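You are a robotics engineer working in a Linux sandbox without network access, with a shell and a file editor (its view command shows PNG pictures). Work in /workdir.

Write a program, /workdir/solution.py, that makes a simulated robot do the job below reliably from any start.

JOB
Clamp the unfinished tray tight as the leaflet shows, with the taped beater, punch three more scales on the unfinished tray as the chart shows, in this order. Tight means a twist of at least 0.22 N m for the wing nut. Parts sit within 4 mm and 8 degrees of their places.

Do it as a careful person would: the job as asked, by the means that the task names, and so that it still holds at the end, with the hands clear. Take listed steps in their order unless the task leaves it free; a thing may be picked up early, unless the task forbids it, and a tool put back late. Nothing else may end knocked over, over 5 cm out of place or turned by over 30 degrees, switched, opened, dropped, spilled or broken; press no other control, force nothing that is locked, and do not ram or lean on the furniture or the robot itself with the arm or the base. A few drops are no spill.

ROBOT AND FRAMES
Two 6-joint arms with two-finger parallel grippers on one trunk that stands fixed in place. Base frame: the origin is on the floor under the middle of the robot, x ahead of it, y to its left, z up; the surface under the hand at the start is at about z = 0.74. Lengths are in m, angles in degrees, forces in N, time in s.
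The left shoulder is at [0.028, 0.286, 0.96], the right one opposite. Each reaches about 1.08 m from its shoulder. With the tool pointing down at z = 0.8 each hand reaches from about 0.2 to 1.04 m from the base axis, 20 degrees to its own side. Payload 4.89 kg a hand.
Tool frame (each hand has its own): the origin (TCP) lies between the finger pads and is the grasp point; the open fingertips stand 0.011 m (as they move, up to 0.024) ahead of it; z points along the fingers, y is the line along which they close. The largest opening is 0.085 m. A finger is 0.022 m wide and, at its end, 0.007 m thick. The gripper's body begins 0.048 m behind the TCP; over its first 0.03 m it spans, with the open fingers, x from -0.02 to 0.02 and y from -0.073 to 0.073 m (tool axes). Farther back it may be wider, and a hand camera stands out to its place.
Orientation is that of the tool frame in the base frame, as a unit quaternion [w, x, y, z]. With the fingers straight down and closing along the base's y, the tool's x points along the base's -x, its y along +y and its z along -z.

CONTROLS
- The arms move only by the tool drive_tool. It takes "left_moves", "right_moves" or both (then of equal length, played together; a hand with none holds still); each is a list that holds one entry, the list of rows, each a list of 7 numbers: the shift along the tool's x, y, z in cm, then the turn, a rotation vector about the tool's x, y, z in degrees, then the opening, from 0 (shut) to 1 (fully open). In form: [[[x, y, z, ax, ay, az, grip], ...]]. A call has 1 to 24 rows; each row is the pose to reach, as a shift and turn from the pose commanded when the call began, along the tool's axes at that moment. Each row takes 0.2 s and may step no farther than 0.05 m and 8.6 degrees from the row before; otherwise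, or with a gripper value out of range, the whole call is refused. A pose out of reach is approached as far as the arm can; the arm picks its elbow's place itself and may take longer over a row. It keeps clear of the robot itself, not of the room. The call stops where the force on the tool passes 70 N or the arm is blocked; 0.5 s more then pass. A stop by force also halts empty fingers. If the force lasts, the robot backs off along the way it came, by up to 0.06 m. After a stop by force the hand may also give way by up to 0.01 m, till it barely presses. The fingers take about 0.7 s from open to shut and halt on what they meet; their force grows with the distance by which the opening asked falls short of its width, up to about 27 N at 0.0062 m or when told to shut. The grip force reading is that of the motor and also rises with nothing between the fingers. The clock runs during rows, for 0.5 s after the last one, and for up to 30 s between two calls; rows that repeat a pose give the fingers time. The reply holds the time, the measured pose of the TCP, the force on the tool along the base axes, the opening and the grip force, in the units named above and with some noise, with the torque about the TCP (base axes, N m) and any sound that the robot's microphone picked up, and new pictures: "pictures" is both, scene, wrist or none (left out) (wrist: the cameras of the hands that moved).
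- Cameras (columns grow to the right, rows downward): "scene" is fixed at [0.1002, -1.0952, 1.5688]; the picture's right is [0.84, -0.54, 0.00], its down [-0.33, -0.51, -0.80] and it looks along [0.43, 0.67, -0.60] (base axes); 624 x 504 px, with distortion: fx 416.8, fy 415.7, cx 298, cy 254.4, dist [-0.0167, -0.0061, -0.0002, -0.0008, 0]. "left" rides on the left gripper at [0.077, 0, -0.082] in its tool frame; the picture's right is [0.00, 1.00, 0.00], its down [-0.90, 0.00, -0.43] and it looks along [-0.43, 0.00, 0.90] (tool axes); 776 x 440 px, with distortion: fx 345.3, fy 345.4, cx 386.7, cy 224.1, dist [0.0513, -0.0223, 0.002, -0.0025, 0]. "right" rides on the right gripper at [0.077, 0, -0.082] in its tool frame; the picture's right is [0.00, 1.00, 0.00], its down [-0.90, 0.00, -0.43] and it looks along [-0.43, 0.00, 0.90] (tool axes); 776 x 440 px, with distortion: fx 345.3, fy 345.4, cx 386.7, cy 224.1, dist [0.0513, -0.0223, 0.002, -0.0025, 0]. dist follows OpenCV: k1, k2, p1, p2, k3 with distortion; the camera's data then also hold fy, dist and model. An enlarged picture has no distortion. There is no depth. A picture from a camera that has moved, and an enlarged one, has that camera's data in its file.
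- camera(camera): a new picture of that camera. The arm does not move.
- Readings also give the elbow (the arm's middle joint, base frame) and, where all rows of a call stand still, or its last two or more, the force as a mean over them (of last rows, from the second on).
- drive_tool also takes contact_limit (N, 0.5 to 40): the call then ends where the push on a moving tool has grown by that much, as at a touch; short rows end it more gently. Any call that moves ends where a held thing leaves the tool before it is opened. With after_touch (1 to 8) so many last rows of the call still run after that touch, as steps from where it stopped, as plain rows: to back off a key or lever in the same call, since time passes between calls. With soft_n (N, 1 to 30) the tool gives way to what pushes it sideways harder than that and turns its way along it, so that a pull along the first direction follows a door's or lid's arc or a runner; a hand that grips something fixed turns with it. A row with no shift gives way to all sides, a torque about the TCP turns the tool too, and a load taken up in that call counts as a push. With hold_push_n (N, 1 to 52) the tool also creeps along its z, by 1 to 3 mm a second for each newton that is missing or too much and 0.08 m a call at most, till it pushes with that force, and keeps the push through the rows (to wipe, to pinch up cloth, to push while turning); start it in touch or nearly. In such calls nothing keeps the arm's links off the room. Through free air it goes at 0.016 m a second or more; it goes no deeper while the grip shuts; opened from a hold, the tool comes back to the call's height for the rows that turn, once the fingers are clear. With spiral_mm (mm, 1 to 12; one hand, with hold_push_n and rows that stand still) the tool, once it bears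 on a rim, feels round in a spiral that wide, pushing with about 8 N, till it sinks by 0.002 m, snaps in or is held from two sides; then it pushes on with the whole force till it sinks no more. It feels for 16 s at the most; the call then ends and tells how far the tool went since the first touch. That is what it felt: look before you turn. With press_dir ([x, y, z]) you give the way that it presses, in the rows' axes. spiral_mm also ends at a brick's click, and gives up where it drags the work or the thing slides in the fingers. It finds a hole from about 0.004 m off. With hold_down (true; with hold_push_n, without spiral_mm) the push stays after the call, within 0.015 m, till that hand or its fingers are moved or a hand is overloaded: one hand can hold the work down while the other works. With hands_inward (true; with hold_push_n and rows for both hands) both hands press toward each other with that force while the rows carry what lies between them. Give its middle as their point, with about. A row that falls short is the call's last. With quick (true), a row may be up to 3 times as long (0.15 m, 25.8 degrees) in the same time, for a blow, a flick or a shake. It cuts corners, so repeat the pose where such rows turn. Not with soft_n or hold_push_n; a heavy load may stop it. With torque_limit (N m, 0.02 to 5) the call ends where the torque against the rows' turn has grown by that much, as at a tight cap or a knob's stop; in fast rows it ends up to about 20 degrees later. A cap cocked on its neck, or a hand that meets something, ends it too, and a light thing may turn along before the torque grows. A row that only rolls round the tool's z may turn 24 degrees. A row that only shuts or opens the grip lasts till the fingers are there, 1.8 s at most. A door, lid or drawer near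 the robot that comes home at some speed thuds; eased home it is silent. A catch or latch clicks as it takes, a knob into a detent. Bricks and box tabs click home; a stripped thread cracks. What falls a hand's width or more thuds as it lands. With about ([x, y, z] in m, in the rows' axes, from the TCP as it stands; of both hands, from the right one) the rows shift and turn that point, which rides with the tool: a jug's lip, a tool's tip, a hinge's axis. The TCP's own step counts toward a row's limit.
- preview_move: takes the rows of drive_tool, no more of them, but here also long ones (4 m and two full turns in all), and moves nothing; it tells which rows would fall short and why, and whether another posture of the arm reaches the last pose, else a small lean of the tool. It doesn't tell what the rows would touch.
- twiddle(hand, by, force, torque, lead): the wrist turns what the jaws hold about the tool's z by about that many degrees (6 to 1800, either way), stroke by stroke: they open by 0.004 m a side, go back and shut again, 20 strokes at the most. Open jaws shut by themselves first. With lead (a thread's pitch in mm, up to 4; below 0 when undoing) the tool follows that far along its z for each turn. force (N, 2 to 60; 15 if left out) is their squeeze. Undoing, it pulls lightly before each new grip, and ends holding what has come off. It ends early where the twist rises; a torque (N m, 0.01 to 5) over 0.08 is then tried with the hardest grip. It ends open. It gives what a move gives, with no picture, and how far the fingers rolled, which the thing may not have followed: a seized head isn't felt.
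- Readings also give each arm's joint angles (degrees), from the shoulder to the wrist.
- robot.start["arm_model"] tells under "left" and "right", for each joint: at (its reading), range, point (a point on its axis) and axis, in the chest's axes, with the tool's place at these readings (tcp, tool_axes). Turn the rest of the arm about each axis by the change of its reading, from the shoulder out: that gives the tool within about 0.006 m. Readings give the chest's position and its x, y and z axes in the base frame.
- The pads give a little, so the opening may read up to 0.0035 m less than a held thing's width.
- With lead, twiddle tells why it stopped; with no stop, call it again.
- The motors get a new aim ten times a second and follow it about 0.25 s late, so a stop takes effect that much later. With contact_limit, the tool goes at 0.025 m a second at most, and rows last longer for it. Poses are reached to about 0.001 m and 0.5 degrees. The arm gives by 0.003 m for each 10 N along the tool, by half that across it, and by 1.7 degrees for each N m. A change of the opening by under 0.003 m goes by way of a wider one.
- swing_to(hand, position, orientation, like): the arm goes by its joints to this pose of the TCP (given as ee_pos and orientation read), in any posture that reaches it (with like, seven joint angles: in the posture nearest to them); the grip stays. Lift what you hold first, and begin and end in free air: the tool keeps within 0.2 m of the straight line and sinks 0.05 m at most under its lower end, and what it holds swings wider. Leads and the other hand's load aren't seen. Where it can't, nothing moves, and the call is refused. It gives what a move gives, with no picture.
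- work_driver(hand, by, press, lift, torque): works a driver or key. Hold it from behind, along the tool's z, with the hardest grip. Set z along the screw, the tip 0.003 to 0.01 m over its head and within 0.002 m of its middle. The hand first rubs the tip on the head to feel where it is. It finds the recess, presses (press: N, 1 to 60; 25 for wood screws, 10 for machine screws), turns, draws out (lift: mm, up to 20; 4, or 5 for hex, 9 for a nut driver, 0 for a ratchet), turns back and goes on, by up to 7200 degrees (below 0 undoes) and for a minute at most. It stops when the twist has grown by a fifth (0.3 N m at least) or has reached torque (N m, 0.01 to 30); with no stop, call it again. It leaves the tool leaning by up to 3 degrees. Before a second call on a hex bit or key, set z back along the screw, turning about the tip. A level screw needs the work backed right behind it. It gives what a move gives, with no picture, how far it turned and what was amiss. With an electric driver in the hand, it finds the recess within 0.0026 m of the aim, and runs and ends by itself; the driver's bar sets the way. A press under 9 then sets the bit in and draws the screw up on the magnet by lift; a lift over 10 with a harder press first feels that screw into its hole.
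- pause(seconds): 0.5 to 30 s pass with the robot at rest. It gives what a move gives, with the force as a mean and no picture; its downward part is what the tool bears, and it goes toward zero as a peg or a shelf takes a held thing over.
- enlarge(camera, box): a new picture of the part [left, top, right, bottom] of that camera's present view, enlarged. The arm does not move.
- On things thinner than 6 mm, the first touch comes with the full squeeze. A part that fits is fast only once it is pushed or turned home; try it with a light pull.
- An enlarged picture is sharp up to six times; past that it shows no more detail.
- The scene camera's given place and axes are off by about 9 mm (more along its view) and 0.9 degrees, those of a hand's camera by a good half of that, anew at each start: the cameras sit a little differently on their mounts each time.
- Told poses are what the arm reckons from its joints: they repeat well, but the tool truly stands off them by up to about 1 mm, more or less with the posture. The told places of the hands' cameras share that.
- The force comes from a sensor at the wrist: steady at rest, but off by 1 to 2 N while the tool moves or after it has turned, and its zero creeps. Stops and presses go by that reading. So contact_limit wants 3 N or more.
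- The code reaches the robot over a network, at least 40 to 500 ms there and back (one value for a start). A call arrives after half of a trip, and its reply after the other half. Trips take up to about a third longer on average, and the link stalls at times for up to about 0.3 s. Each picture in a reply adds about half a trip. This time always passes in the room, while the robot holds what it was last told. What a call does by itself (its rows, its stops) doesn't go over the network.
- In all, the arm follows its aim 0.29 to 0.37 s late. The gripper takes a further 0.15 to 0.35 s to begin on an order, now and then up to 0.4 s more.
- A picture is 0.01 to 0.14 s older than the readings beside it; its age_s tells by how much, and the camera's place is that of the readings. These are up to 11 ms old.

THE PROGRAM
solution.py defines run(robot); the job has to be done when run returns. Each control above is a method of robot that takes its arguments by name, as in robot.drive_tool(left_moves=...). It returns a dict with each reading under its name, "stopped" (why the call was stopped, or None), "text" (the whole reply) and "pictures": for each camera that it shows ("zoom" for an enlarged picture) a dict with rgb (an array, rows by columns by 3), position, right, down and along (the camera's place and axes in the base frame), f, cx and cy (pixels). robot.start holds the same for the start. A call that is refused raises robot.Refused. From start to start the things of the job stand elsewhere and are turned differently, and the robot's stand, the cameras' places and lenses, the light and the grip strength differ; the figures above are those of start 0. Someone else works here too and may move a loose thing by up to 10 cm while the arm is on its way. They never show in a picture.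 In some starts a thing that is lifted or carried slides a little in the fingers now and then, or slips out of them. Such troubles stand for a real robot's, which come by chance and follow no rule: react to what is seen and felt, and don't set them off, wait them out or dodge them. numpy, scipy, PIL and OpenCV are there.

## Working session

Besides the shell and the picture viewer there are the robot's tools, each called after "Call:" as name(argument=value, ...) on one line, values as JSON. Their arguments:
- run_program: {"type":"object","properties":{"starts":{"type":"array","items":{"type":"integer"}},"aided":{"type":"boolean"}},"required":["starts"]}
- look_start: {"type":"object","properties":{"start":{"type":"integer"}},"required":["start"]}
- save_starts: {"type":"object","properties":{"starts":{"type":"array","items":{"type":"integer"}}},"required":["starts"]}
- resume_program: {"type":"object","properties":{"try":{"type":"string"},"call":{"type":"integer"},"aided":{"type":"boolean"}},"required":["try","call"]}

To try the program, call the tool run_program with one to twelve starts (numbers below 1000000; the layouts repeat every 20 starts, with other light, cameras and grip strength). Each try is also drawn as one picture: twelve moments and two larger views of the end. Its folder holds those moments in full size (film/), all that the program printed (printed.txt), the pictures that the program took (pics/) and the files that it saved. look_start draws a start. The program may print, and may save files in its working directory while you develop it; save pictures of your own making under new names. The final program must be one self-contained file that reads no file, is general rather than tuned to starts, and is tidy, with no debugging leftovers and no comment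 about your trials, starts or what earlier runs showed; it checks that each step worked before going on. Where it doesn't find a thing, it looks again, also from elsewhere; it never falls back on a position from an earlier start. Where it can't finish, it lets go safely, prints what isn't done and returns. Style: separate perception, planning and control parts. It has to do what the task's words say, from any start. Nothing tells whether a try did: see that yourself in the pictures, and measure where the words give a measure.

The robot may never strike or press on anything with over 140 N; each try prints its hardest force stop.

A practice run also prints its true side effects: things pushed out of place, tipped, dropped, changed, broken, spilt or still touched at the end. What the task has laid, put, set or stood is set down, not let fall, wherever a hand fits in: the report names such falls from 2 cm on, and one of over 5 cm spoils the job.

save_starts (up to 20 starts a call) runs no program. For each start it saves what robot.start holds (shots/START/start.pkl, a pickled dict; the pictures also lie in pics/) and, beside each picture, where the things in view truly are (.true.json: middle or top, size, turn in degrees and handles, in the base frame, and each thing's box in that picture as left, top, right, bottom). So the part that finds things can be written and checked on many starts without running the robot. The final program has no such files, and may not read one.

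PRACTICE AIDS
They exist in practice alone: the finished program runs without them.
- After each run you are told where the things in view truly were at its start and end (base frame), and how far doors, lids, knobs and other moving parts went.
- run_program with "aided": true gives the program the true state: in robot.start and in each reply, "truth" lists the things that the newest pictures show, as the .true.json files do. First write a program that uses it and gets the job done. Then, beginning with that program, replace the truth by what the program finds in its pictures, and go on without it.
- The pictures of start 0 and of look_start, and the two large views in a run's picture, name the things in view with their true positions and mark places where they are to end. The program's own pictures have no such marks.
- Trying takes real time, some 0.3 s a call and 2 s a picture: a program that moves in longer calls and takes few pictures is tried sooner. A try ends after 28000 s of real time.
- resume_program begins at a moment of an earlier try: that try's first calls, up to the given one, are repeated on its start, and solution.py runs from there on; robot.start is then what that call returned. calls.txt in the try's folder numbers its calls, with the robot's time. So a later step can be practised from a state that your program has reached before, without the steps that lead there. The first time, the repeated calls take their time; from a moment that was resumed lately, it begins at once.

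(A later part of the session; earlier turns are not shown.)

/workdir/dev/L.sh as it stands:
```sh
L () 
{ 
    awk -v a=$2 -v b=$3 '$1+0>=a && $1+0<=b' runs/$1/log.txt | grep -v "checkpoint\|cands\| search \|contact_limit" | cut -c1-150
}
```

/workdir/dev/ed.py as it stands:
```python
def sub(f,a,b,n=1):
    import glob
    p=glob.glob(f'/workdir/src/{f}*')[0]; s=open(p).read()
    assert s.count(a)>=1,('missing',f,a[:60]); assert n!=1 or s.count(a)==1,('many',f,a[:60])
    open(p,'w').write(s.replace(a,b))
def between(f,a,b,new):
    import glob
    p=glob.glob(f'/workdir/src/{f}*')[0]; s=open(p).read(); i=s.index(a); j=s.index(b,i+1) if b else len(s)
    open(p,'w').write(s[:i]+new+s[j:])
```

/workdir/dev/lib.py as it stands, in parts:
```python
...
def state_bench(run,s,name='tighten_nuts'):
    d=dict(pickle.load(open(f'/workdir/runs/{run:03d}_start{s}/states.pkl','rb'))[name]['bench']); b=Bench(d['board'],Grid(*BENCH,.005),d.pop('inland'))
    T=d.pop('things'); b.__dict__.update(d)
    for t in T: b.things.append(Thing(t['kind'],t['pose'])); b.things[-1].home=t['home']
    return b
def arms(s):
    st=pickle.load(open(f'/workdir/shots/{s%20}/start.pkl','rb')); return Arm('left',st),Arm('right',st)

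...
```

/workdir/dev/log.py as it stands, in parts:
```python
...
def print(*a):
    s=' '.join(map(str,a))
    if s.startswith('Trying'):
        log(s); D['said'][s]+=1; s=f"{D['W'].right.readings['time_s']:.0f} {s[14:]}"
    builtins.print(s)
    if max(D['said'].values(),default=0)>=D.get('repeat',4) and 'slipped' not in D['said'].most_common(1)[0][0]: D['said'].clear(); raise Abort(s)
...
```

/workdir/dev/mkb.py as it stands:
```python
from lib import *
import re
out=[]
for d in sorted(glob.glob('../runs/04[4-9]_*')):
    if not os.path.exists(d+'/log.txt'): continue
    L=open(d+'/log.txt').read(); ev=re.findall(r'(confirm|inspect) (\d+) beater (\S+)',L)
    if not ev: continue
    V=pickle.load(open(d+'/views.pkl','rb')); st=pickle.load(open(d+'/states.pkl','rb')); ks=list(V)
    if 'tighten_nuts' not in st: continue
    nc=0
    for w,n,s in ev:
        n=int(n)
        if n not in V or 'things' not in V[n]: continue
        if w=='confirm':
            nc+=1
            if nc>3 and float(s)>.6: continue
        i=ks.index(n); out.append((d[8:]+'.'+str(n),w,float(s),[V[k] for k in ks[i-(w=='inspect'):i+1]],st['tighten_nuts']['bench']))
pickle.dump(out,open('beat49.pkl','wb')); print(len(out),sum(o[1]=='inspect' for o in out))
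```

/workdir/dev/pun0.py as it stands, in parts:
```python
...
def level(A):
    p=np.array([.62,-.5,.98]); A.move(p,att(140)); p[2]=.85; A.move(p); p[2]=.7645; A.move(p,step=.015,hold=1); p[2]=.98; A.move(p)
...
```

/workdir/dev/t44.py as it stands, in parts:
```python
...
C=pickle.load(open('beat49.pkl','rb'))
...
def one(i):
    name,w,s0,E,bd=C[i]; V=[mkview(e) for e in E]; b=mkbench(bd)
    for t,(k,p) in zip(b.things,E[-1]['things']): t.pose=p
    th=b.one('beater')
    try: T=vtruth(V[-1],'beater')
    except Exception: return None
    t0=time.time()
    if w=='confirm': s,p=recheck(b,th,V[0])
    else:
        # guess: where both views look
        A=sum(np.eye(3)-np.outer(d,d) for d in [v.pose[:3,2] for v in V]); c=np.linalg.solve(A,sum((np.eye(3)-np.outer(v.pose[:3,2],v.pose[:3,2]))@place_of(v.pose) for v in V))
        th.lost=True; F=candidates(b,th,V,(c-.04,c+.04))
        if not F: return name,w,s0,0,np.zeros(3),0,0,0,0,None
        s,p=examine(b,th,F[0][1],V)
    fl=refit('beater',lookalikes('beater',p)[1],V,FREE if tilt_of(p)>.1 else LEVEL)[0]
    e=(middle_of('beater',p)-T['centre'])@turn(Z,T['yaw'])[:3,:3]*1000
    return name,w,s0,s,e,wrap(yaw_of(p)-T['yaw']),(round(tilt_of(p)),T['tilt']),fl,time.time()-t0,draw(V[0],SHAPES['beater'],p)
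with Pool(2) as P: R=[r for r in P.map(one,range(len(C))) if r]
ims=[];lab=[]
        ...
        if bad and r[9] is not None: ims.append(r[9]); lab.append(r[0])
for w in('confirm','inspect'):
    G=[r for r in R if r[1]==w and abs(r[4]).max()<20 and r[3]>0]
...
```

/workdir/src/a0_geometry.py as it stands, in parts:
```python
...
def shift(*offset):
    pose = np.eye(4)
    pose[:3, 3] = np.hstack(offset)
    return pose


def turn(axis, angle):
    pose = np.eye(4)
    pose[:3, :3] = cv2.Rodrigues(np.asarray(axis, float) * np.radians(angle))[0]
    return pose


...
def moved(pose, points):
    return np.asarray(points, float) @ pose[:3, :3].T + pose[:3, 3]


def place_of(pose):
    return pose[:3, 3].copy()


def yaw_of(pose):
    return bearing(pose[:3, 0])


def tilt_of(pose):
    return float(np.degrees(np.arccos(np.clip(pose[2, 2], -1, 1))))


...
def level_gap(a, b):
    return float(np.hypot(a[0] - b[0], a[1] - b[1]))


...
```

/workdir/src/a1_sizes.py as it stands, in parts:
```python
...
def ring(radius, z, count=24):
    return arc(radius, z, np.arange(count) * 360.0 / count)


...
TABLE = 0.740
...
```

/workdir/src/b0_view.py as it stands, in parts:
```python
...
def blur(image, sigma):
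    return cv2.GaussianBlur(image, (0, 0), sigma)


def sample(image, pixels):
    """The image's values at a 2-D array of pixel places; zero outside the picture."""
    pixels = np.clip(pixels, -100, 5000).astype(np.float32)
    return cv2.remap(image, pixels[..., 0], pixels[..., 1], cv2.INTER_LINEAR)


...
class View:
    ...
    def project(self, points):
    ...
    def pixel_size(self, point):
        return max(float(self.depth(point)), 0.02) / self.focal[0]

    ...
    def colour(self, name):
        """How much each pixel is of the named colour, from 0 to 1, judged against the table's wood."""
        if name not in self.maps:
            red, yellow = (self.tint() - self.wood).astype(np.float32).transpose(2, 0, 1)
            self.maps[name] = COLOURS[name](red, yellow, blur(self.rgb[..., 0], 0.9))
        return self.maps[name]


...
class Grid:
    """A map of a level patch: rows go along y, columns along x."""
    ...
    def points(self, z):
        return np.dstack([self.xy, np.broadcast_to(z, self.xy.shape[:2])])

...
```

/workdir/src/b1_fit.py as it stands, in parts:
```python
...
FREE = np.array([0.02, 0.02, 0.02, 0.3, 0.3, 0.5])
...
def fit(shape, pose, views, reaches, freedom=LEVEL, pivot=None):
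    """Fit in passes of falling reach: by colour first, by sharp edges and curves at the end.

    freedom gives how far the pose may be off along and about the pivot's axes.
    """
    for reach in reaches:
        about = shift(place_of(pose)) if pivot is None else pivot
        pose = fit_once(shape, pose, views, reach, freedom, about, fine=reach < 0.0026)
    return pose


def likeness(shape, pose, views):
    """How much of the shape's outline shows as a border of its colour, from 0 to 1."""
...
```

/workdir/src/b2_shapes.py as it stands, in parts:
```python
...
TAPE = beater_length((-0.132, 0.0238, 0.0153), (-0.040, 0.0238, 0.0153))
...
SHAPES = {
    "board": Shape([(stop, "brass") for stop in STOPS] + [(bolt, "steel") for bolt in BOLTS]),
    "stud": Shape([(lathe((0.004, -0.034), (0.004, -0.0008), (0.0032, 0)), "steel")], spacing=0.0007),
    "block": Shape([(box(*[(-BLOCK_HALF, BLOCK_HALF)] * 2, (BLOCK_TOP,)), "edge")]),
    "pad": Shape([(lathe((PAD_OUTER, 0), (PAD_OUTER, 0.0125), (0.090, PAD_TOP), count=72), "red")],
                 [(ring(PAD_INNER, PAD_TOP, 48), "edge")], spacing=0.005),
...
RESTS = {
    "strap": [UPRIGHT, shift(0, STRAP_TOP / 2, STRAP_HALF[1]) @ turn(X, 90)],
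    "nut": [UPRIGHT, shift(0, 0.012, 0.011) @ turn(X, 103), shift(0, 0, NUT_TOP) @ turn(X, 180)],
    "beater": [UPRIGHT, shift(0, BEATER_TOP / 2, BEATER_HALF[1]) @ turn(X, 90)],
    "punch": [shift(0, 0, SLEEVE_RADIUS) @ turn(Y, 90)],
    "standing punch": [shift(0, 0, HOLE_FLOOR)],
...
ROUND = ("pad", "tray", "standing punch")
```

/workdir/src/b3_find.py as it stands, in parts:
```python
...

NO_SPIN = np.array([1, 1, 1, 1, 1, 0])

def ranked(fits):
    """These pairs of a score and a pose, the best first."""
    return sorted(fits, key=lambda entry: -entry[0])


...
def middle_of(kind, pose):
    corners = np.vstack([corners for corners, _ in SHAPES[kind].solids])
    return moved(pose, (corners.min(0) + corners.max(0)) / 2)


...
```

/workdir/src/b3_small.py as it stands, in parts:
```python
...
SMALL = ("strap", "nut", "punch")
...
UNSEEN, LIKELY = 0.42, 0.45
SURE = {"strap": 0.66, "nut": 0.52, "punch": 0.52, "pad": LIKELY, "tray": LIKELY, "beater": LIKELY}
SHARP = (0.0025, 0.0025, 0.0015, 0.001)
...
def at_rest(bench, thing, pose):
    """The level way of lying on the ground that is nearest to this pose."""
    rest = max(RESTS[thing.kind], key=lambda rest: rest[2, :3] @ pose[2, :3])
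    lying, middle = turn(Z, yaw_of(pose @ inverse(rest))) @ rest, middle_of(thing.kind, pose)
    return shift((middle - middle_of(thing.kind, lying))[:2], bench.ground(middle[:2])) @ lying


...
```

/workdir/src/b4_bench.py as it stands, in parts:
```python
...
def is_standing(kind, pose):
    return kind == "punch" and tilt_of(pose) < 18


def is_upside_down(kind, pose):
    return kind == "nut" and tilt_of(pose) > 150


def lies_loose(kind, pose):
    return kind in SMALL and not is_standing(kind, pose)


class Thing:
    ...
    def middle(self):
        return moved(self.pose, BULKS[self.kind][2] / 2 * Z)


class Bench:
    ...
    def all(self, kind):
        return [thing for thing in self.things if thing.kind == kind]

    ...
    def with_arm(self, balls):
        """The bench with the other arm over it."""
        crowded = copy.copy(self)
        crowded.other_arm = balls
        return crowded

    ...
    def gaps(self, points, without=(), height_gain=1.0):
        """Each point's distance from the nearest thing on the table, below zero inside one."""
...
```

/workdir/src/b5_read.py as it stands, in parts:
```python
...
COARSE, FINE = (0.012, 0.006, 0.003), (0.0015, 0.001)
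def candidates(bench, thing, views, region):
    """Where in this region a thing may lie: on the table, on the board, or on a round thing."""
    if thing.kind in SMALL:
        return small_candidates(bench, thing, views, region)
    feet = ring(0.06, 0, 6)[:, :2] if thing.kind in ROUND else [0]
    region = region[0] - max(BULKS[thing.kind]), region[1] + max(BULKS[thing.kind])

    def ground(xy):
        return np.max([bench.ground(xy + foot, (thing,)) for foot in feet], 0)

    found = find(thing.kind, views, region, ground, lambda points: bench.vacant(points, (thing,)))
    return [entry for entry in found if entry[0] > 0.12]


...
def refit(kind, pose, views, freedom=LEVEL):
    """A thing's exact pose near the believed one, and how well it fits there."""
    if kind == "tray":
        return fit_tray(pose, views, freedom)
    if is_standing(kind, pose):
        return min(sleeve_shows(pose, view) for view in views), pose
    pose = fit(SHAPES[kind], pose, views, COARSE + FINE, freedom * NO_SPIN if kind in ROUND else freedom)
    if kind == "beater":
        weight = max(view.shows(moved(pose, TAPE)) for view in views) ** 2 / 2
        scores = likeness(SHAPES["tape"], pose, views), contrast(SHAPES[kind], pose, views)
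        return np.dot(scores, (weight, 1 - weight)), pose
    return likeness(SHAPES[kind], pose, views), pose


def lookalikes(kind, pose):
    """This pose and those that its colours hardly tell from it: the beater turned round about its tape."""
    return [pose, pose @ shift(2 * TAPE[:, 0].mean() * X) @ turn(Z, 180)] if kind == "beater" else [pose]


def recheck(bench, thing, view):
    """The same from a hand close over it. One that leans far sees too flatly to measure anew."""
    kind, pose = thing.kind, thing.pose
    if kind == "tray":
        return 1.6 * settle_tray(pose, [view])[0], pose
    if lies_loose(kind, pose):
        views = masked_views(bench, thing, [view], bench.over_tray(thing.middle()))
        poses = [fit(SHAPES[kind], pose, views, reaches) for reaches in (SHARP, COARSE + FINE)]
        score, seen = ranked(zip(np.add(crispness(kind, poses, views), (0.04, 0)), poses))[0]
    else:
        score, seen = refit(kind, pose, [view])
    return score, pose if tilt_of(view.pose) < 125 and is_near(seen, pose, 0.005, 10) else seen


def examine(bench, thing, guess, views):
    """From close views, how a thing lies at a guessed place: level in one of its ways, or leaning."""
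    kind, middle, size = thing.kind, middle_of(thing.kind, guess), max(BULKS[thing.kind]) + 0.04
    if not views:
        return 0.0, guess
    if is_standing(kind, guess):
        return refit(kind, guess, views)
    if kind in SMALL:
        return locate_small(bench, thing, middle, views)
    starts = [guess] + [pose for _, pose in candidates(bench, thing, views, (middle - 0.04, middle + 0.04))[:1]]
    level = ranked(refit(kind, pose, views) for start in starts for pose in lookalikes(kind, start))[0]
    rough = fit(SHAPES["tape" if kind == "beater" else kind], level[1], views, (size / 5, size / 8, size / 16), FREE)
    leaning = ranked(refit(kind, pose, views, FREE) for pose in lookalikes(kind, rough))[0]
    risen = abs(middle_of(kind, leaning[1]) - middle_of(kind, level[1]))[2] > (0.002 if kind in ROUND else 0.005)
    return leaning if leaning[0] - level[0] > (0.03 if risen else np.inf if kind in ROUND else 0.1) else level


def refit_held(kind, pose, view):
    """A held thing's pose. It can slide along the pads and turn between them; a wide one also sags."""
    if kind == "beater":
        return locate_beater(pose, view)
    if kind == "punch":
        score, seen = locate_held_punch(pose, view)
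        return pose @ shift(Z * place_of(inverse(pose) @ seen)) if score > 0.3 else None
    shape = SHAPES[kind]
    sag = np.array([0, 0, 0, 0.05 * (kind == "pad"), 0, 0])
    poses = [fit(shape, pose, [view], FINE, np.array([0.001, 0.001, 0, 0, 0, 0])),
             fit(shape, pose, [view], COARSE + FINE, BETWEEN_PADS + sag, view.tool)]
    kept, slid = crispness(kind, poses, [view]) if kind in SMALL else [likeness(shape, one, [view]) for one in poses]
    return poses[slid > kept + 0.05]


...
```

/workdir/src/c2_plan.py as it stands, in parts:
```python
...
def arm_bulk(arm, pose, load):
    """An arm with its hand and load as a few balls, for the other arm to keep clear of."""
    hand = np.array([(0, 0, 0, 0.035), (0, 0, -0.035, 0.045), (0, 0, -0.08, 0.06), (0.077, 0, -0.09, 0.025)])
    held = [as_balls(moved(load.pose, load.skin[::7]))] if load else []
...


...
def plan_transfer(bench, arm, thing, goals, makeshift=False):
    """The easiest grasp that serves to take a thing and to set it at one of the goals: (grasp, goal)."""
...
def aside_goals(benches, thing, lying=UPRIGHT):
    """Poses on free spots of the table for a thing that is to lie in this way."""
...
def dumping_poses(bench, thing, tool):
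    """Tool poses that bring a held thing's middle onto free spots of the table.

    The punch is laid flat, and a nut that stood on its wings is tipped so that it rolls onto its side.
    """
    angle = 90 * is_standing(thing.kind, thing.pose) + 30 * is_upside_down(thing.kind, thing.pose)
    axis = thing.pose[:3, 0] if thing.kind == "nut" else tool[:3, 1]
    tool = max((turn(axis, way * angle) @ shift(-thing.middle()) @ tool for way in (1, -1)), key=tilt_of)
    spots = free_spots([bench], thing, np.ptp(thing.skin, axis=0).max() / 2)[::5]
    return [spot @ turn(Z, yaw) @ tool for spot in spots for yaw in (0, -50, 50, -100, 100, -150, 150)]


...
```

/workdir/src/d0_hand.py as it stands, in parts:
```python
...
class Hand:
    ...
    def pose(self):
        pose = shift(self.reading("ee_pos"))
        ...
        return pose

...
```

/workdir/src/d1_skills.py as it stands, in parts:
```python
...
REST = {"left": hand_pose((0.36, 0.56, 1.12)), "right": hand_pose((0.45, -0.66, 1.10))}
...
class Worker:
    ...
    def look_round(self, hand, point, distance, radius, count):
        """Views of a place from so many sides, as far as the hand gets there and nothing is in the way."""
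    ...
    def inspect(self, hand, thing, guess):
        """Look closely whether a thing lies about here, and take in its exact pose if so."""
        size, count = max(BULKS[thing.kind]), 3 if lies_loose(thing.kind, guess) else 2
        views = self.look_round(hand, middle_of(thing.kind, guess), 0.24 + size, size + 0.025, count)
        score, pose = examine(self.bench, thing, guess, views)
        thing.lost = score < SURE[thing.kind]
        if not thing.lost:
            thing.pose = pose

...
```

Call:
run_program(starts=[100,122,124,127,129,110,115,117], aided=true)

```text
start 100: the program ran to its end; ended at 1011 s after 413 calls; force stops 0; side effects: none; picture: runs/051_start100/film.png
truly, at the start (base frame, m): ring pad middle [0.689, -0.206, 0.747], turned -168.0 degrees; unfinished tray middle [0.706, -0.603, 0.761], turned 170.0 degrees; clamp strap middle [0.312, -0.109, 0.746], turned 55.0 degrees; clamp strap middle [0.43, -0.456, 0.746], turned -36.0 degrees; wing nut middle [0.288, -0.004, 0.753], turned -156.0 degrees; wing nut middle [0.29, -0.404, 0.753], turned -140.0 degrees; taped beater middle [0.53, 0.135, 0.755], turned -3.0 degrees; orange punch middle [0.639, 0.03, 0.796], turned 0.0 degrees
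truly, at the end (base frame, m): ring pad middle [0.454, -0.13, 0.777], turned -166.0 degrees; unfinished tray middle [0.455, -0.13, 0.805], turned -89.0 degrees; clamp strap middle [0.455, 0.049, 0.832], turned 90.0 degrees; clamp strap middle [0.455, -0.308, 0.832], turned -90.0 degrees; wing nut middle [0.455, 0.049, 0.851], turned 117.0 degrees; wing nut middle [0.455, -0.309, 0.851], turned -158.0 degrees; taped beater middle [0.562, 0.152, 0.755], turned -3.0 degrees
truly, parts that move: light switch rocker turns from -7 (shut) to 7 (open) degrees: 7 at the start, 7 to 7 on the way, 7 at the end
777 the beater slipped out of the fingers.
1010.8 end calls 413 cpu 115

start 122: the program ran to its end; ended at 1418 s after 519 calls; force stops 0; side effects: none; picture: runs/051_start122/film.png
truly, at the start (base frame, m): ring pad middle [0.737, -0.149, 0.747], turned -91.0 degrees; unfinished tray middle [0.557, -0.542, 0.761], turned 91.0 degrees; clamp strap middle [0.375, -0.044, 0.746], turned -86.0 degrees; clamp strap middle [0.332, -0.238, 0.746], turned 92.0 degrees; wing nut middle [0.321, 0.199, 0.753], turned -148.0 degrees; wing nut middle [0.505, -0.337, 0.753], turned -8.0 degrees; taped beater middle [0.54, 0.183, 0.755], turned 167.0 degrees; orange punch middle [0.689, 0.08, 0.796], turned 0.0 degrees
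truly, at the end (base frame, m): 
903 the fingers did not close on the beater as they should.
997 the fingers did not close on the beater as they should.
1098 the fingers did not close on the beater as they should.
1209 the beater is no longer where it was.
1417.7 end calls 519 cpu 318

start 124: the program ran to its end; ended at 1151 s after 448 calls; force stops 0; side effects: none; picture: runs/051_start124/film.png
truly, at the start (base frame, m): ring pad middle [0.689, -0.283, 0.747], turned -87.0 degrees; unfinished tray middle [0.648, -0.727, 0.761], turned -83.0 degrees; clamp strap middle [0.296, -0.08, 0.746], turned 115.0 degrees; clamp strap middle [0.307, -0.179, 0.746], turned -76.0 degrees; wing nut middle [0.269, 0.073, 0.753], turned -85.0 degrees; wing nut middle [0.436, -0.464, 0.753], turned 100.0 degrees; taped beater middle [0.493, 0.098, 0.755], turned 5.0 degrees; orange punch middle [0.639, -0.02, 0.796], turned 0.0 degrees
truly, at the end (base frame, m): 
truly, parts that move: light switch rocker turns from -7 (shut) to 7 (open) degrees: 7 at the start, 7 to 7 on the way, 7 at the end
314 the strap slipped out of the fingers.
1031 the beater is no longer where it was.
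1150.9 end calls 448 cpu 157

start 127: the program ran to its end; ended at 1251 s after 446 calls; force stops 0; side effects: none; picture: runs/051_start127/film.png
truly, at the start (base frame, m): ring pad middle [0.677, -0.089, 0.747], turned -70.0 degrees; unfinished tray middle [0.629, -0.572, 0.761], turned -153.0 degrees; clamp strap middle [0.291, 0.023, 0.746], turned -90.0 degrees; clamp strap middle [0.281, -0.15, 0.746], turned -34.0 degrees; wing nut middle [0.296, 0.118, 0.753], turned 125.0 degrees; wing nut middle [0.373, -0.381, 0.753], turned 102.0 degrees; taped beater middle [0.521, 0.182, 0.755], turned -14.0 degrees; orange punch middle [0.639, 0.08, 0.796], turned 0.0 degrees
truly, at the end (base frame, m): ring pad middle [0.456, -0.08, 0.777], turned -70.0 degrees; unfinished tray middle [0.455, -0.08, 0.805], turned -91.0 degrees; clamp strap middle [0.455, 0.099, 0.832], turned -90.0 degrees; clamp strap middle [0.455, -0.258, 0.832], turned -90.0 degrees; wing nut middle [0.455, 0.099, 0.851], turned 87.0 degrees; wing nut middle [0.455, -0.259, 0.851], turned 52.0 degrees; taped beater middle [0.542, 0.197, 0.755], turned -14.0 degrees
156 the fingers did not close on the strap as they should.
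1117 the beater lies otherwise than planned for.
1145 the beater has turned in the fingers.
1250.4 end calls 446 cpu 172

start 129: the program ran to its end; ended at 1255 s after 503 calls; force stops 0; side effects: bench beater on the floor; picture: runs/051_start129/film.png
truly, at the start (base frame, m): ring pad middle [0.772, -0.169, 0.747], turned 14.0 degrees; unfinished tray middle [0.792, -0.557, 0.761], turned -144.0 degrees; clamp strap middle [0.518, -0.408, 0.746], turned 141.0 degrees; clamp strap middle [0.425, -0.388, 0.746], turned 179.0 degrees; wing nut middle [0.393, -0.143, 0.753], turned -111.0 degrees; wing nut middle [0.379, -0.334, 0.753], turned 161.0 degrees; taped beater middle [0.644, 0.138, 0.755], turned 168.0 degrees; orange punch middle [0.739, 0.03, 0.796], turned 0.0 degrees
truly, at the end (base frame, m): ring pad middle [0.555, -0.13, 0.777], turned 17.0 degrees; unfinished tray middle [0.553, -0.13, 0.805], turned -90.0 degrees; clamp strap middle [0.556, -0.308, 0.832], turned 90.0 degrees; clamp strap middle [0.555, 0.049, 0.832], turned -90.0 degrees; wing nut middle [0.555, 0.049, 0.851], turned 86.0 degrees; wing nut middle [0.555, -0.309, 0.851], turned 50.0 degrees; taped beater middle [0.897, 0.575, 0.015], turned -115.0 degrees
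truly, parts that move: light switch rocker turns from -7 (shut) to 7 (open) degrees: 7 at the start, 7 to 7 on the way, 7 at the end
141 the fingers did not close on the nut as they should.
1097 the beater is nowhere to be seen.
FAILED the beater is nowhere to be seen
1254.5 end calls 503 cpu 165

start 110: the program ran to its end; ended at 807 s after 314 calls; force stops 0; side effects: none; picture: runs/051_start110/film.png
truly, at the start (base frame, m): ring pad middle [0.688, -0.345, 0.747], turned -95.0 degrees; unfinished tray middle [0.75, -0.693, 0.761], turned -165.0 degrees; clamp strap middle [0.285, -0.216, 0.746], turned 39.0 degrees; clamp strap middle [0.284, -0.293, 0.746], turned -18.0 degrees; wing nut middle [0.309, -0.132, 0.753], turned 91.0 degrees; wing nut middle [0.372, -0.528, 0.753], turned 5.0 degrees; taped beater middle [0.477, 0.047, 0.755], turned -5.0 degrees; orange punch middle [0.639, -0.07, 0.796], turned 0.0 degrees
truly, at the end (base frame, m): ring pad middle [0.455, -0.23, 0.777], turned -91.0 degrees; unfinished tray middle [0.456, -0.229, 0.805], turned -91.0 degrees; clamp strap middle [0.46, -0.649, 0.746], turned -45.0 degrees; clamp strap middle [0.64, -0.619, 0.752], turned 58.0 degrees; wing nut middle [0.67, -0.41, 0.753], turned 90.0 degrees; wing nut middle [0.372, -0.528, 0.753], turned 5.0 degrees; taped beater middle [0.477, 0.047, 0.755], turned -5.0 degrees
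truly, parts that move: light switch rocker turns from -7 (shut) to 7 (open) degrees: 7 at the start, 7 to 7 on the way, 7 at the end
306 the strap slipped out of the fingers.
EXC persist Trouble('it did not work in several tries')
 806.4 end calls 314 cpu 312

start 115: the program ran to its end; ended at 1044 s after 400 calls; force stops 0; side effects: none; picture: runs/051_start115/film.png
truly, at the start (base frame, m): ring pad middle [0.724, -0.178, 0.747], turned -34.0 degrees; unfinished tray middle [0.606, -0.655, 0.761], turned 80.0 degrees; clamp strap middle [0.353, 0.012, 0.746], turned 111.0 degrees; clamp strap middle [0.366, -0.421, 0.746], turned -88.0 degrees; wing nut middle [0.34, -0.217, 0.753], turned 131.0 degrees; wing nut middle [0.346, -0.302, 0.753], turned 109.0 degrees; taped beater middle [0.535, 0.145, 0.755], turned 4.0 degrees; orange punch middle [0.689, 0.03, 0.796], turned 0.0 degrees
truly, at the end (base frame, m): ring pad middle [0.505, -0.13, 0.777], turned -33.0 degrees; unfinished tray middle [0.505, -0.13, 0.805], turned -89.0 degrees; clamp strap middle [0.505, 0.048, 0.832], turned 90.0 degrees; clamp strap middle [0.505, -0.308, 0.832], turned -90.0 degrees; wing nut middle [0.505, 0.049, 0.851], turned 82.0 degrees; wing nut middle [0.505, -0.309, 0.851], turned 49.0 degrees; taped beater middle [0.564, 0.158, 0.755], turned 4.0 degrees
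840 the fingers did not close on the beater as they should.
1043.9 end calls 400 cpu 130

start 117: the program ran to its end; ended at 1059 s after 430 calls; force stops 0; side effects: none; picture: runs/051_start117/film.png
truly, at the start (base frame, m): ring pad middle [0.659, -0.17, 0.747], turned 76.0 degrees; unfinished tray middle [0.669, -0.603, 0.761], turned 179.0 degrees; clamp strap middle [0.289, -0.04, 0.746], turned -95.0 degrees; clamp strap middle [0.302, -0.15, 0.746], turned 137.0 degrees; wing nut middle [0.285, 0.049, 0.753], turned 34.0 degrees; wing nut middle [0.351, -0.382, 0.753], turned 60.0 degrees; taped beater middle [0.437, 0.153, 0.755], turned -166.0 degrees; orange punch middle [0.639, 0.03, 0.796], turned 0.0 degrees
truly, at the end (base frame, m): ring pad middle [0.455, -0.13, 0.777], turned 77.0 degrees; unfinished tray middle [0.455, -0.13, 0.805], turned -89.0 degrees; clamp strap middle [0.455, 0.048, 0.832], turned -90.0 degrees; clamp strap middle [0.455, -0.309, 0.832], turned 90.0 degrees; wing nut middle [0.455, 0.049, 0.851], turned -68.0 degrees; wing nut middle [0.455, -0.309, 0.851], turned 54.0 degrees; taped beater middle [0.414, 0.177, 0.755], turned -166.0 degrees
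1058.6 end calls 430 cpu 123
```

```bash
cd /workdir; . dev/L.sh; L 051_start110 300 560 | grep -v touch | head -32; echo; L 051_start122 830 1110 | grep -v touch| head -30; echo; L 051_start127 1080 1200 | grep -v touch| head -20; echo; L 051_start115 800 880 | grep -v touch| head; L 051_start124 1000 1035 | tail -4;  L 051_start129 850 1000 | tail -8
```

```text
 302.2 take 126 strap (699.9,-259.9,766.3 y180.0 t179.6) w 0.0239 cost 0 
 302.2    call 127 [] stopped in row 9 (right hand): the held thing left the tool; the commanded pose is now the measured one 
 306.1 put 128 (455.2,-51.2,827.0 y-90.0 t0.0) !the strap slipped out of the fingers
 306.1 Trying again: the strap slipped out of the fingers.
 348.8  inspect 143 strap 0.81 (698.9,-253.9,752.3 y-165.9 t91.1) err[ 0.4 -0.1  0.2] yaw0.1 tilt 91.1/90 
 375.4  confirm 147 strap 0.90 (698.9,-254.4,752.3 y-166.0 t91.1) err[ 0.4 -0.6  0.2] yaw0.0 tilt 91.1/90 
 382.1 take 150 strap (697.3,-249.6,760.3 y103.8 t175.0) w 0.0659 cost 5 
 388.4  load 153 strap slid [-0.4 -0.6 -0. ] 0.0 err[-0.  -0.9  0.3] yaw0.2 tilt 91.5/90
 395.2  confirm 158 strap 0.92 (645.3,-623.7,752.3 y-120.9 t91.1) err[ 0.1 -0.6  0.2] yaw0.1 tilt 91.1/90 
 395.2 put 158 (645.1,-623.1,752.3 y-120.9 t91.1) 
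 411.4  confirm 160 strap 0.93 (645.4,-623.4,752.3 y-120.9 t91.1) err[ 0.2 -0.3  0.2] yaw0.1 tilt 91.1/90 
 418.0 take 163 strap (639.8,-620.5,758.8 y149.4 t179.7) w 0.0659 cost 5 
 420.5  load 166 strap slid [-0.4 -0.6  0. ] 0.0 err[ 0.6 -0.5 -0.1] yaw0.1 tilt 91.1/90
 427.6  confirm 171 strap 0.94 (646.0,-623.2,752.3 y-120.9 t91.1) err[ 0.8 -1.1  0.2] yaw0.1 tilt 91.1/90 
 427.6 put 171 (645.1,-623.1,752.3 y-120.9 t91.1) 
 444.7  confirm 173 strap 0.95 (645.5,-623.2,752.3 y-120.9 t91.1) err[ 0.3 -1.1  0.2] yaw0.1 tilt 91.1/90 
 451.2 take 176 strap (640.4,-619.7,758.3 y149.1 t179.6) w 0.0659 cost 5 
 453.7  load 179 strap slid [ 0.1  0.  -0. ] 0.0 err[ 0.5 -0.4  0.5] yaw0.1 tilt 91.1/90
 460.8  confirm 184 strap 0.95 (645.3,-623.7,752.3 y-120.9 t91.1) err[ 0.2 -0.6  0.2] yaw0.1 tilt 91.1/90 
 460.8 put 184 (645.1,-623.1,752.3 y-120.9 t91.1) 
 479.7  confirm 186 strap 0.93 (645.6,-623.8,752.3 y-120.9 t91.1) err[ 0.4 -0.7  0.2] yaw0.1 tilt 91.1/90 
 486.4 take 189 strap (640.6,-620.4,759.1 y149.1 t179.7) w 0.0659 cost 5 
 488.9  load 192 strap slid [ 0.2  0.1 -0. ] 0.0 err[ 1.  -1.3 -0. ] yaw0.1 tilt 91.1/90
 495.8  confirm 197 strap 0.94 (644.7,-623.1,752.3 y-121.4 t91.1) err[ 0.5 -1.   0.2] yaw-0.4 tilt 91.1/90 
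 495.8 put 197 (645.1,-623.1,752.3 y-120.9 t91.1) 
 514.6  confirm 199 strap 0.95 (644.7,-623.3,752.3 y-121.4 t91.1) err[ 0.6 -1.2  0.2] yaw-0.4 tilt 91.1/90 
 521.0 take 202 strap (639.9,-620.0,758.3 y148.7 t179.8) w 0.0659 cost 5 
 523.6  load 205 strap slid [-0.1  0.1 -0. ] 0.0 err[ 0.5 -0.3  0.8] yaw-0.4 tilt 91.1/90
 530.6  confirm 210 strap 0.94 (645.3,-623.4,752.3 y-121.4 t91.1) err[ 0.2 -0.3  0.2] yaw-0.4 tilt 91.1/90 
 530.6 put 210 (645.1,-623.1,752.3 y-121.4 t91.1) 
 549.0  confirm 212 strap 0.93 (645.1,-623.3,752.3 y-121.4 t91.1) err[ 0.  -0.2  0.2] yaw-0.4 tilt 91.1/90 
 555.8 take 215 strap (640.1,-620.3,758.4 y148.2 t179.5) w 0.0659 cost 5 

 858.4  inspect 346 beater 0.80 (534.3,-67.0,871.2 y102.6 t136.0) err[-1.   0.6  1.4] yaw-0.4 tilt 136.0/8 
 894.2  confirm 348 beater 0.68 (532.3,-62.2,871.2 y102.5 t136.0) err[-3.   5.5  1.4] yaw-0.5 tilt 136.0/8 
 902.8 take 353 beater (541.6,-79.1,863.1 y99.0 t136.5) w 0.0651 cost 0 !the fingers did not close on the beater as they should
 902.8 Trying again: the fingers did not close on the beater as they should.
 953.1  inspect 372 beater 0.71 (533.0,-68.3,872.9 y102.5 t141.8) err[-0.4  0.2  2.1] yaw-0.5 tilt 141.8/8 
 988.5  confirm 374 beater 0.82 (531.7,-70.3,872.9 y102.7 t141.8) err[-1.7 -1.7  2.1] yaw-0.3 tilt 141.8/8 
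 997.2 take 379 beater (540.9,-86.5,863.9 y-83.3 t142.8) w 0.0651 cost 0 !the fingers did not close on the beater as they should
 997.2 Trying again: the fingers did not close on the beater as they should.
1052.5  inspect 399 beater 0.79 (531.4,-68.0,871.3 y102.5 t136.1) err[-0.8  0.7  1.5] yaw0.5 tilt 136.1/8 
1089.5  confirm 402 beater 0.69 (529.2,-62.0,871.3 y102.5 t136.1) err[-3.   6.6  1.5] yaw0.5 tilt 136.1/8 
1098.5 take 407 beater (538.9,-75.3,862.2 y81.3 t133.2) w 0.0651 cost 0 !the fingers did not close on the beater as they should
1098.5 Trying again: the fingers did not close on the beater as they should.

1103.1  inspect 399 beater 0.68 (510.8,-9.5,843.8 y22.6 t136.6) err[0.1 1.7 2.9] yaw0.6 tilt 136.6/8 
1116.6  confirm 401 beater 0.82 (496.5,-14.3,843.8 y23.4 t136.6) err[-14.1  -3.    2.9] yaw1.4 tilt 136.6/8 
1116.6 take 401 beater (519.9,39.0,932.8 y-136.0 t128.5) w 0.0604 cost 7 !the beater lies otherwise than planned for
1116.6 Trying again: the beater lies otherwise than planned for.
1131.5  confirm 404 beater 0.81 (509.0,-9.2,843.8 y22.6 t136.6) err[-1.7  2.   2.9] yaw0.6 tilt 136.6/8 
1139.7 take 407 beater (538.2,-5.4,841.6 y-161.9 t151.5) w 0.0473 cost 5 
1145.2 put 408 (552.4,-640.0,802.0 y-21.6 t136.6) !the beater has turned in the fingers
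1145.2 Trying again: the beater has turned in the fingers.
1198.3  inspect 426 beater 0.80 (524.2,-583.8,740.0 y-14.4 t0.0) err[ 1.2 -0.8  0. ] yaw-0.4 tilt 0.0/0 

 830.8  confirm 316 beater 0.65 (557.1,-172.0,828.1 y-8.8 t47.1) err[-0.6 -5.7  9.3] yaw-0.8 tilt 47.1/7 
 840.0 take 320 beater (580.3,-190.1,846.6 y174.7 t147.8) w 0.0704 cost 5 !the fingers did not close on the beater as they should
 840.0 Trying again: the fingers did not close on the beater as they should.
 870.3  inspect 332 beater 0.74 (557.4,-177.8,814.6 y-8.8 t7.5) err[ 0.8 -0.7  0.5] yaw0.2 tilt 7.5/7 
 876.9  confirm 334 beater 0.82 (556.3,-177.9,814.6 y-8.7 t7.5) err[-0.2 -0.8  0.5] yaw0.3 tilt 7.5/7 
1022.3  inspect 402 beater 0.73 (485.7,9.9,851.9 y20.4 t26.2) err[-70.8 -25.   39.3] yaw0.4 tilt 26.2/152 
1030.8  confirm 404 beater 0.37 (485.7,9.9,851.9 y20.4 t26.2) err[-70.8 -25.   39.3] yaw0.4 tilt 26.2/152 !the beater is no longer where it was
1030.8 take 404 beater (480.1,-2.5,984.7 y-159.7 t154.6) w 0.0653 cost 0 !the beater is no longer where it was
1030.8 Trying again: the beater is no longer where it was.
 924.8  confirm 359 beater 0.47 (689.6,-7.4,788.2 y-106.7 t52.0) err[ -47.6 -154.8   21.4] yaw179.3 tilt 52.0/16 
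 929.6   touch False left [ 0.5  0.3 -0. ] F [ 0.8 -0.2  0.4]
 931.6 take 362 beater (716.1,121.1,800.7 y73.4 t179.5) w 0.0475 cost 5 
 937.3   touch False left [ 0.3 -0.5 -1. ] F [ 0.3 -0.1 -1.2]
 937.3    call 364 []  ['heard: thud, thud']
 948.9  inspect 369 beater 0.06 LOST err[-244.4 -503.7  782.1] yaw14.2 tilt 51.6/0 
 948.9 slide True
 988.7  inspect 386 beater 0.22 LOST err[-244.4 -503.7  782.1] yaw14.2 tilt 51.6/0 
```

```bash
cd /workdir/dev; export OMP_NUM_THREADS=1; grep -n "is_upside_down" ../src/*.py | cut -c1-60; cat > e1.py <<'E'
from ed import *
sub('b4_bench','''def is_upside_down(kind, pose):
    return kind == "nut" and tilt_of(pose) > 150''','''def is_on_edge(kind, pose):
    return tilt_of(pose) > 150 if kind == "nut" else kind in ("strap", "beater") and abs(tilt_of(pose) - 90) < 20''')
sub('d1_skills','is_upside_down','is_on_edge',0)
between('c2_plan','    The punch is laid flat, and','    tool = max(','''    The punch is laid flat, and what stood on edge is tipped so that it rolls onto its side.
    """
    angle = 90 * is_standing(thing.kind, thing.pose) + 40 * is_on_edge(thing.kind, thing.pose)
    axis = tool[:3, 1] if thing.kind == "punch" else thing.pose[:3, int(abs(thing.pose[2, 0]) > 0.7)]
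''')
sub('b1_fit','about = shift(place_of(pose)) if pivot','about = shift(place_of(pose)) @ turn(Z, yaw_of(pose)) if pivot')
sub('b3_find','NO_SPIN = np.array([1, 1, 1, 1, 1, 0])','NO_ROLL, NO_SPIN = np.array([1, 1, 1, 0, 1, 1]), np.array([1, 1, 1, 1, 1, 0])')
between('b5_read','    rough = fit(SHAPES["tape" if','    risen =','''    shape, freedom = (SHAPES["tape"], FREE * NO_ROLL) if kind == "beater" else (SHAPES[kind], FREE)
    rough = fit(shape, level[1], views, (size / 5, size / 8, size / 16), freedom)
    leaning = ranked(refit(kind, pose, views, freedom) for pose in lookalikes(kind, rough))[0]
''')
between('b5_read','def lookalikes','\n\n\ndef recheck','''def lookalikes(kind, pose):
    """This pose and those that its colours hardly tell from it: the beater turned or rolled about its tape."""
    if kind != "beater":
        return [pose]
    roll = -90 if is_on_edge(kind, pose) else 90
    return [pose @ shift(TAPE.mean(0)) @ turn(X, rolled) @ turn(Y if upright < 0.5 else Z, turned) @ shift(-TAPE.mean(0))
            for rolled, upright in ((0, roll > 0), (roll, roll < 0)) for turned in (0, 180)]''')
between('b5_read','    roll = -90 if','\n\n\ndef recheck','''    flat = pose @ shift(TAPE.mean(0)) @ turn(X, -90 * is_on_edge(kind, pose))
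    return [flat @ turn(Z, yaw) @ turn(X, roll) @ shift(-TAPE.mean(0)) for roll in (0, 90) for yaw in (0, 180)]''')
E
python e1.py; sed -i "s#runs/04\[4-9\]_\*'))#runs/049_*')+glob.glob('../runs/051_*'))#" mkb.py; python mkb.py; sed -i "s/if bad or r\[3\]<.6 or.*/if bad or r[3]<.62:/" t44.py;  timeout 570 python t44.py
```

```text
../src/b4_bench.py:25:def is_upside_down(kind, pose):
../src/c2_plan.py:273:    angle = 90 * is_standing(thing.kin
../src/d1_skills.py:233:                if grasp.cost < LOOS
../src/d1_skills.py:258:        for lying in (right_way, thi
108 54
049_start102.348 confirm 0.58 0.50 flip 0.86 [-168.   -2.   17.] -179.4 (6, 10) 0.1s
051_start115.316 confirm 0.65 0.65 flip 0.61 [ 0. -6.  9.] -0.8 (47, 7) 0.1s
051_start117.371 inspect 0.84 0.71 flip 0.84 [-169.    0.   25.] -179.8 (9, 13) 11.8s
051_start122.372 inspect 0.71 0.00 flip 0.00 [0. 0. 0.] 0 0 0.0s
051_start122.426 inspect 0.72 0.00 flip 0.00 [0. 0. 0.] 0 0 0.0s
051_start122.441 confirm 0.37 0.37 flip 0.70 [11. 12. 35.] -0.2 (141, 0) 0.2s
051_start124.402 inspect 0.73 0.69 flip 0.59 [-77.  -1.  34.] 1.9 (23, 152) 8.2s
051_start124.404 confirm 0.37 0.37 flip 0.34 [-70.  -1.  39.] 0.1 (26, 152) 0.1s
051_start129.359 confirm 0.47 0.47 flip 0.78 [-162.    3.   21.] 179.3 (52, 16) 0.1s
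051_start129.369 inspect 0.06 0.00 flip 0.00 [0. 0. 0.] 0 0 0.0s
051_start129.386 inspect 0.22 0.00 flip 0.00 [0. 0. 0.] 0 0 0.0s
051_start129.453 inspect 0.22 0.00 flip 0.00 [0. 0. 0.] 0 0 0.0s
confirm 49 score [0.65 0.76 0.86] margin [0.04 0.09 0.16] rms [1.4 1.1 1.3] 0.38
inspect 47 score [0.67 0.71 0.75] margin [0.02 0.07 0.13] rms [1.1 0.5 0.8] 0.32
```

View /workdir/view/a.png

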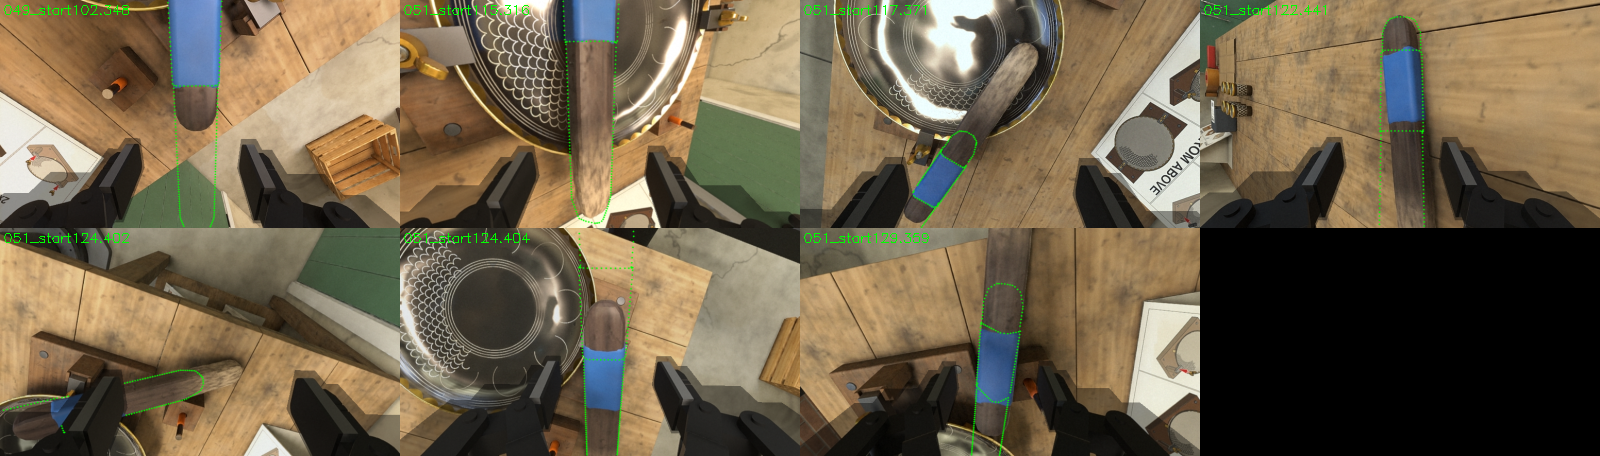

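```bash
cd /workdir/dev; export OMP_NUM_THREADS=1; cat > e1.py <<'E'
from ed import *
between('b5_read','    starts = [guess] + [pose','\n\n\ndef refit_held','''    if kind == "beater":
        return find_beater(bench, thing, views, (middle - 0.1, middle + 0.1))
    starts = [guess] + [pose for _, pose in candidates(bench, thing, views, (middle - 0.04, middle + 0.04))[:1]]
    level = ranked(refit(kind, start, views) for start in starts)[0]
    leaning = refit(kind, fit(SHAPES[kind], level[1], views, (size / 5, size / 8), FREE), views, FREE)
    rise = middle_of(kind, leaning[1])[2] - middle_of(kind, level[1])[2]
    return leaning if leaning[0] > level[0] + 0.03 and abs(rise) > 0.002 else level''')
sub('b5_read','kind, middle, size = thing.kind, middle_of(thing.kind, guess),','kind, middle, size = thing.kind, landmark(thing.kind, guess),')
sub('b5_read','''    feet = ring(0.06, 0, 6)[:, :2] if thing.kind in ROUND else [0]
''','''    if thing.kind == "beater":
        return [entry for entry in [find_beater(bench, thing, views, region)] if entry[0] > 0.3]
    feet = ring(0.06, 0, 6)[:, :2]
''')
sub('b5_read','''def recheck(''','''def landmark(kind, pose):
    """The point by which a thing is looked for."""
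    return middle_of("tape" if kind == "beater" else kind, pose)


def find_tape(bench, views, region):
    """The place in this region at which the most of a blue patch shows in all the views."""
    places = np.vstack([Grid(*region, 0.006).points(TABLE + height) for height in np.arange(0.015, 0.2, 0.008)])
    hits, seen = 0.0, 0.5
    for view in views:
        pixels, width = view.project(places), 0.02 / view.pixel_size(places.mean((0, 1)))
        hits = hits + np.sqrt(sample(blur(view.colour("blue") * view.clear, width), pixels))
        seen = seen + sample(view.clear, pixels) / 2 + 0.5
    places = places.reshape(-1, 3)
    return places[((hits / seen).ravel() * (bench.gaps(places, bench.all("beater")) > 0)).argmax()]


def find_beater(bench, beater, views, region):
    """How the beater lies or leans with its tape in this region: (score, pose)."""
    tape, freedom, place = SHAPES["tape"], FREE * NO_ROLL, shift(find_tape(bench, views, region))
    poses = [fit(tape, place @ turn(Z, yaw) @ shift(-TAPE.mean(0)), views, (0.02, *COARSE), freedom, place @ turn(Z, yaw))
             for yaw in range(0, 180, 20)]
    score, pose = ranked((likeness(tape, one, views), one) for one in poses)[0]
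    if score < 0.15:
        return 0.0, pose
    for _ in range(2):
        score, pose = ranked(refit("beater", one, views, freedom) for one in lookalikes("beater", pose))[0]
    level = refit("beater", at_rest(bench, beater, pose), views)
    return level if level[0] > score - 0.03 else (score, pose)


def recheck(''')
sub('b3_small','"beater": LIKELY}','"beater": 0.56}')
sub('d1_skills','''3 if lies_loose(thing.kind, guess) else 2
        views = self.look_round(hand, middle_of(thing.kind, guess), 0.24 + size, size + 0.025, count)''','''2 if thing.kind in ROUND or is_standing(thing.kind, guess) else 3
        point = landmark(thing.kind, guess)
        radius = size + 0.025 + level_gap(point, middle_of(thing.kind, guess))
        views = self.look_round(hand, point, 0.24 + size, radius, count)''')
E
python e1.py; python - <<'E'
s=open('t44.py').read()
s=s.replace("F=candidates(b,th,V,(c-.04,c+.04))","F=candidates(b,th,V,(c-.2,c+.2))").replace("s,p=examine(b,th,F[0][1],V)","s,p=F[0]").replace("P.map(one,range(len(C)))","P.map(one,[i for i in range(len(C)) if C[i][1]=='inspect'])").replace("('confirm','inspect')","('inspect',)").replace("FREE if","FREE*NO_ROLL if")
open('t44.py','w').write(s)
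E
timeout 570 python t44.py
```

```text
051_start129.369 inspect 0.06 0.00 flip 0.00 [0. 0. 0.] 0 0 0.0s
051_start129.386 inspect 0.22 0.00 flip 0.00 [0. 0. 0.] 0 0 0.0s
051_start129.453 inspect 0.22 0.00 flip 0.00 [0. 0. 0.] 0 0 0.0s
inspect 51 score [0.67 0.71 0.76] margin [0.02 0.08 0.13] rms [1.1 0.5 0.8] 0.33
```

```bash
cd /workdir/dev; export OMP_NUM_THREADS=1; cat > t47.py <<'E'
from lib import *
from multiprocessing import Pool
def setup(s=92):
    b=state_bench(48,s); L,R=arms(s); return b,L,R
def sample_pose(b,kind,rng):
    th=b.all(kind)[-1]; sk=np.vstack([c for c,_ in SHAPES[kind].solids]) if kind=='nut' else th.skin
    while True:
        xy=b.board[:2,3]+(rng.uniform(-.2,.26),rng.uniform(-.26,.26)) if kind!='punch' else b.board[:2,3]+(rng.uniform(0,.26),rng.uniform(-.05,.26))
        k=rng.choice(len(RESTS[kind]),p={'strap':(.8,.2),'nut':(.1,.8,.1),'punch':(1,)}[kind]); rest=turn(Z,rng.uniform(0,360))@RESTS[kind][k]
        p=shift(xy-middle_of(kind,rest)[:2],b.ground(xy,(b.one('tray'),)))@rest; P=moved(p,sk)
        if level_gap(np.r_[xy,0],place_of(b.board))>.13 and b.gaps(P+.002*Z,(th,)).min()>0: return th,p,k
def one(i):
    rng=np.random.default_rng(i); b,L,R=setup((92,83,89)[i%3]); kind=SMALL[i//3%3]; th,th.pose,k=sample_pose(b,kind,rng); t0=time.time(); out='none'
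    for lying in (RESTS[kind][0],th.pose)[is_on_edge(kind,th.pose):]:
        for A,O,side in((R,L,'left'),(L,R,'right')):
            if out=='none':
                p=plan_transfer(b.with_arm(arm_bulk(O,REST[side],None)),A,th,aside_goals([b],th,lying),True)
                if p: out='c%d'%p[0].cost
    return i,kind,k,(th.middle()-place_of(b.board)),out,time.time()-t0
if __name__=='__main__':
    with Pool(2) as P:
        R=[]; t0=time.time()
        for r in P.imap(one,range(400)):
            R.append(r)
            if time.time()-t0>500: break
    pickle.dump(R,open('mc.pkl','wb'))
    import collections
    for kind in SMALL: print(kind,collections.Counter(r[4] for r in R if r[1]==kind),np.mean([r[5] for r in R if r[1]==kind]))
    for r in R:
        if r[4]=='none': print(r[0],r[1],r[2],r[3].round(3),round(np.hypot(*r[3][:2]),3))
E
python t47.py
```

```text
strap Counter({'c0': 30, 'c5': 17, 'c15': 9, 'none': 4, 'c2': 2, 'c7': 1}) 4.17898016127329
nut Counter({'c0': 28, 'c15': 23, 'none': 6, 'c2': 3, 'c5': 1}) 6.342479205522381
punch Counter({'c0': 29, 'none': 16, 'c5': 5, 'c15': 5, 'c7': 4, 'c2': 1}) 5.825306538740794
2 strap 0 [0.076 0.119 0.036] 0.141
12 nut 1 [-0.039 -0.14   0.038] 0.145
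15 punch 0 [0.171 0.2   0.007] 0.263
16 punch 0 [0.153 0.075 0.007] 0.171
22 nut 0 [-0.031 -0.156  0.043] 0.16
24 punch 0 [0.201 0.199 0.007] 0.283
26 punch 0 [ 0.15  -0.004  0.007] 0.15
33 punch 0 [0.163 0.064 0.007] 0.175
40 nut 2 [0.136 0.101 0.013] 0.169
42 punch 0 [ 0.151 -0.023  0.007] 0.153
45 strap 0 [0.035 0.145 0.036] 0.149
52 punch 0 [ 0.142 -0.002  0.007] 0.142
53 punch 0 [0.031 0.166 0.037] 0.169
55 strap 0 [0.027 0.132 0.036] 0.134
78 punch 0 [0.101 0.118 0.037] 0.155
103 nut 1 [-0.056 -0.143  0.038] 0.154
104 nut 1 [0.186 0.1   0.008] 0.211
105 punch 0 [0.176 0.258 0.007] 0.312
109 strap 0 [0.05  0.178 0.036] 0.184
121 nut 1 [ 0.091 -0.105  0.038] 0.139
132 punch 0 [0.03  0.206 0.037] 0.208
141 punch 0 [0.143 0.126 0.007] 0.191
151 punch 0 [0.169 0.23  0.007] 0.286
161 punch 0 [0.123 0.164 0.007] 0.205
168 punch 0 [0.167 0.057 0.007] 0.176
170 punch 0 [0.16  0.007 0.007] 0.16
```

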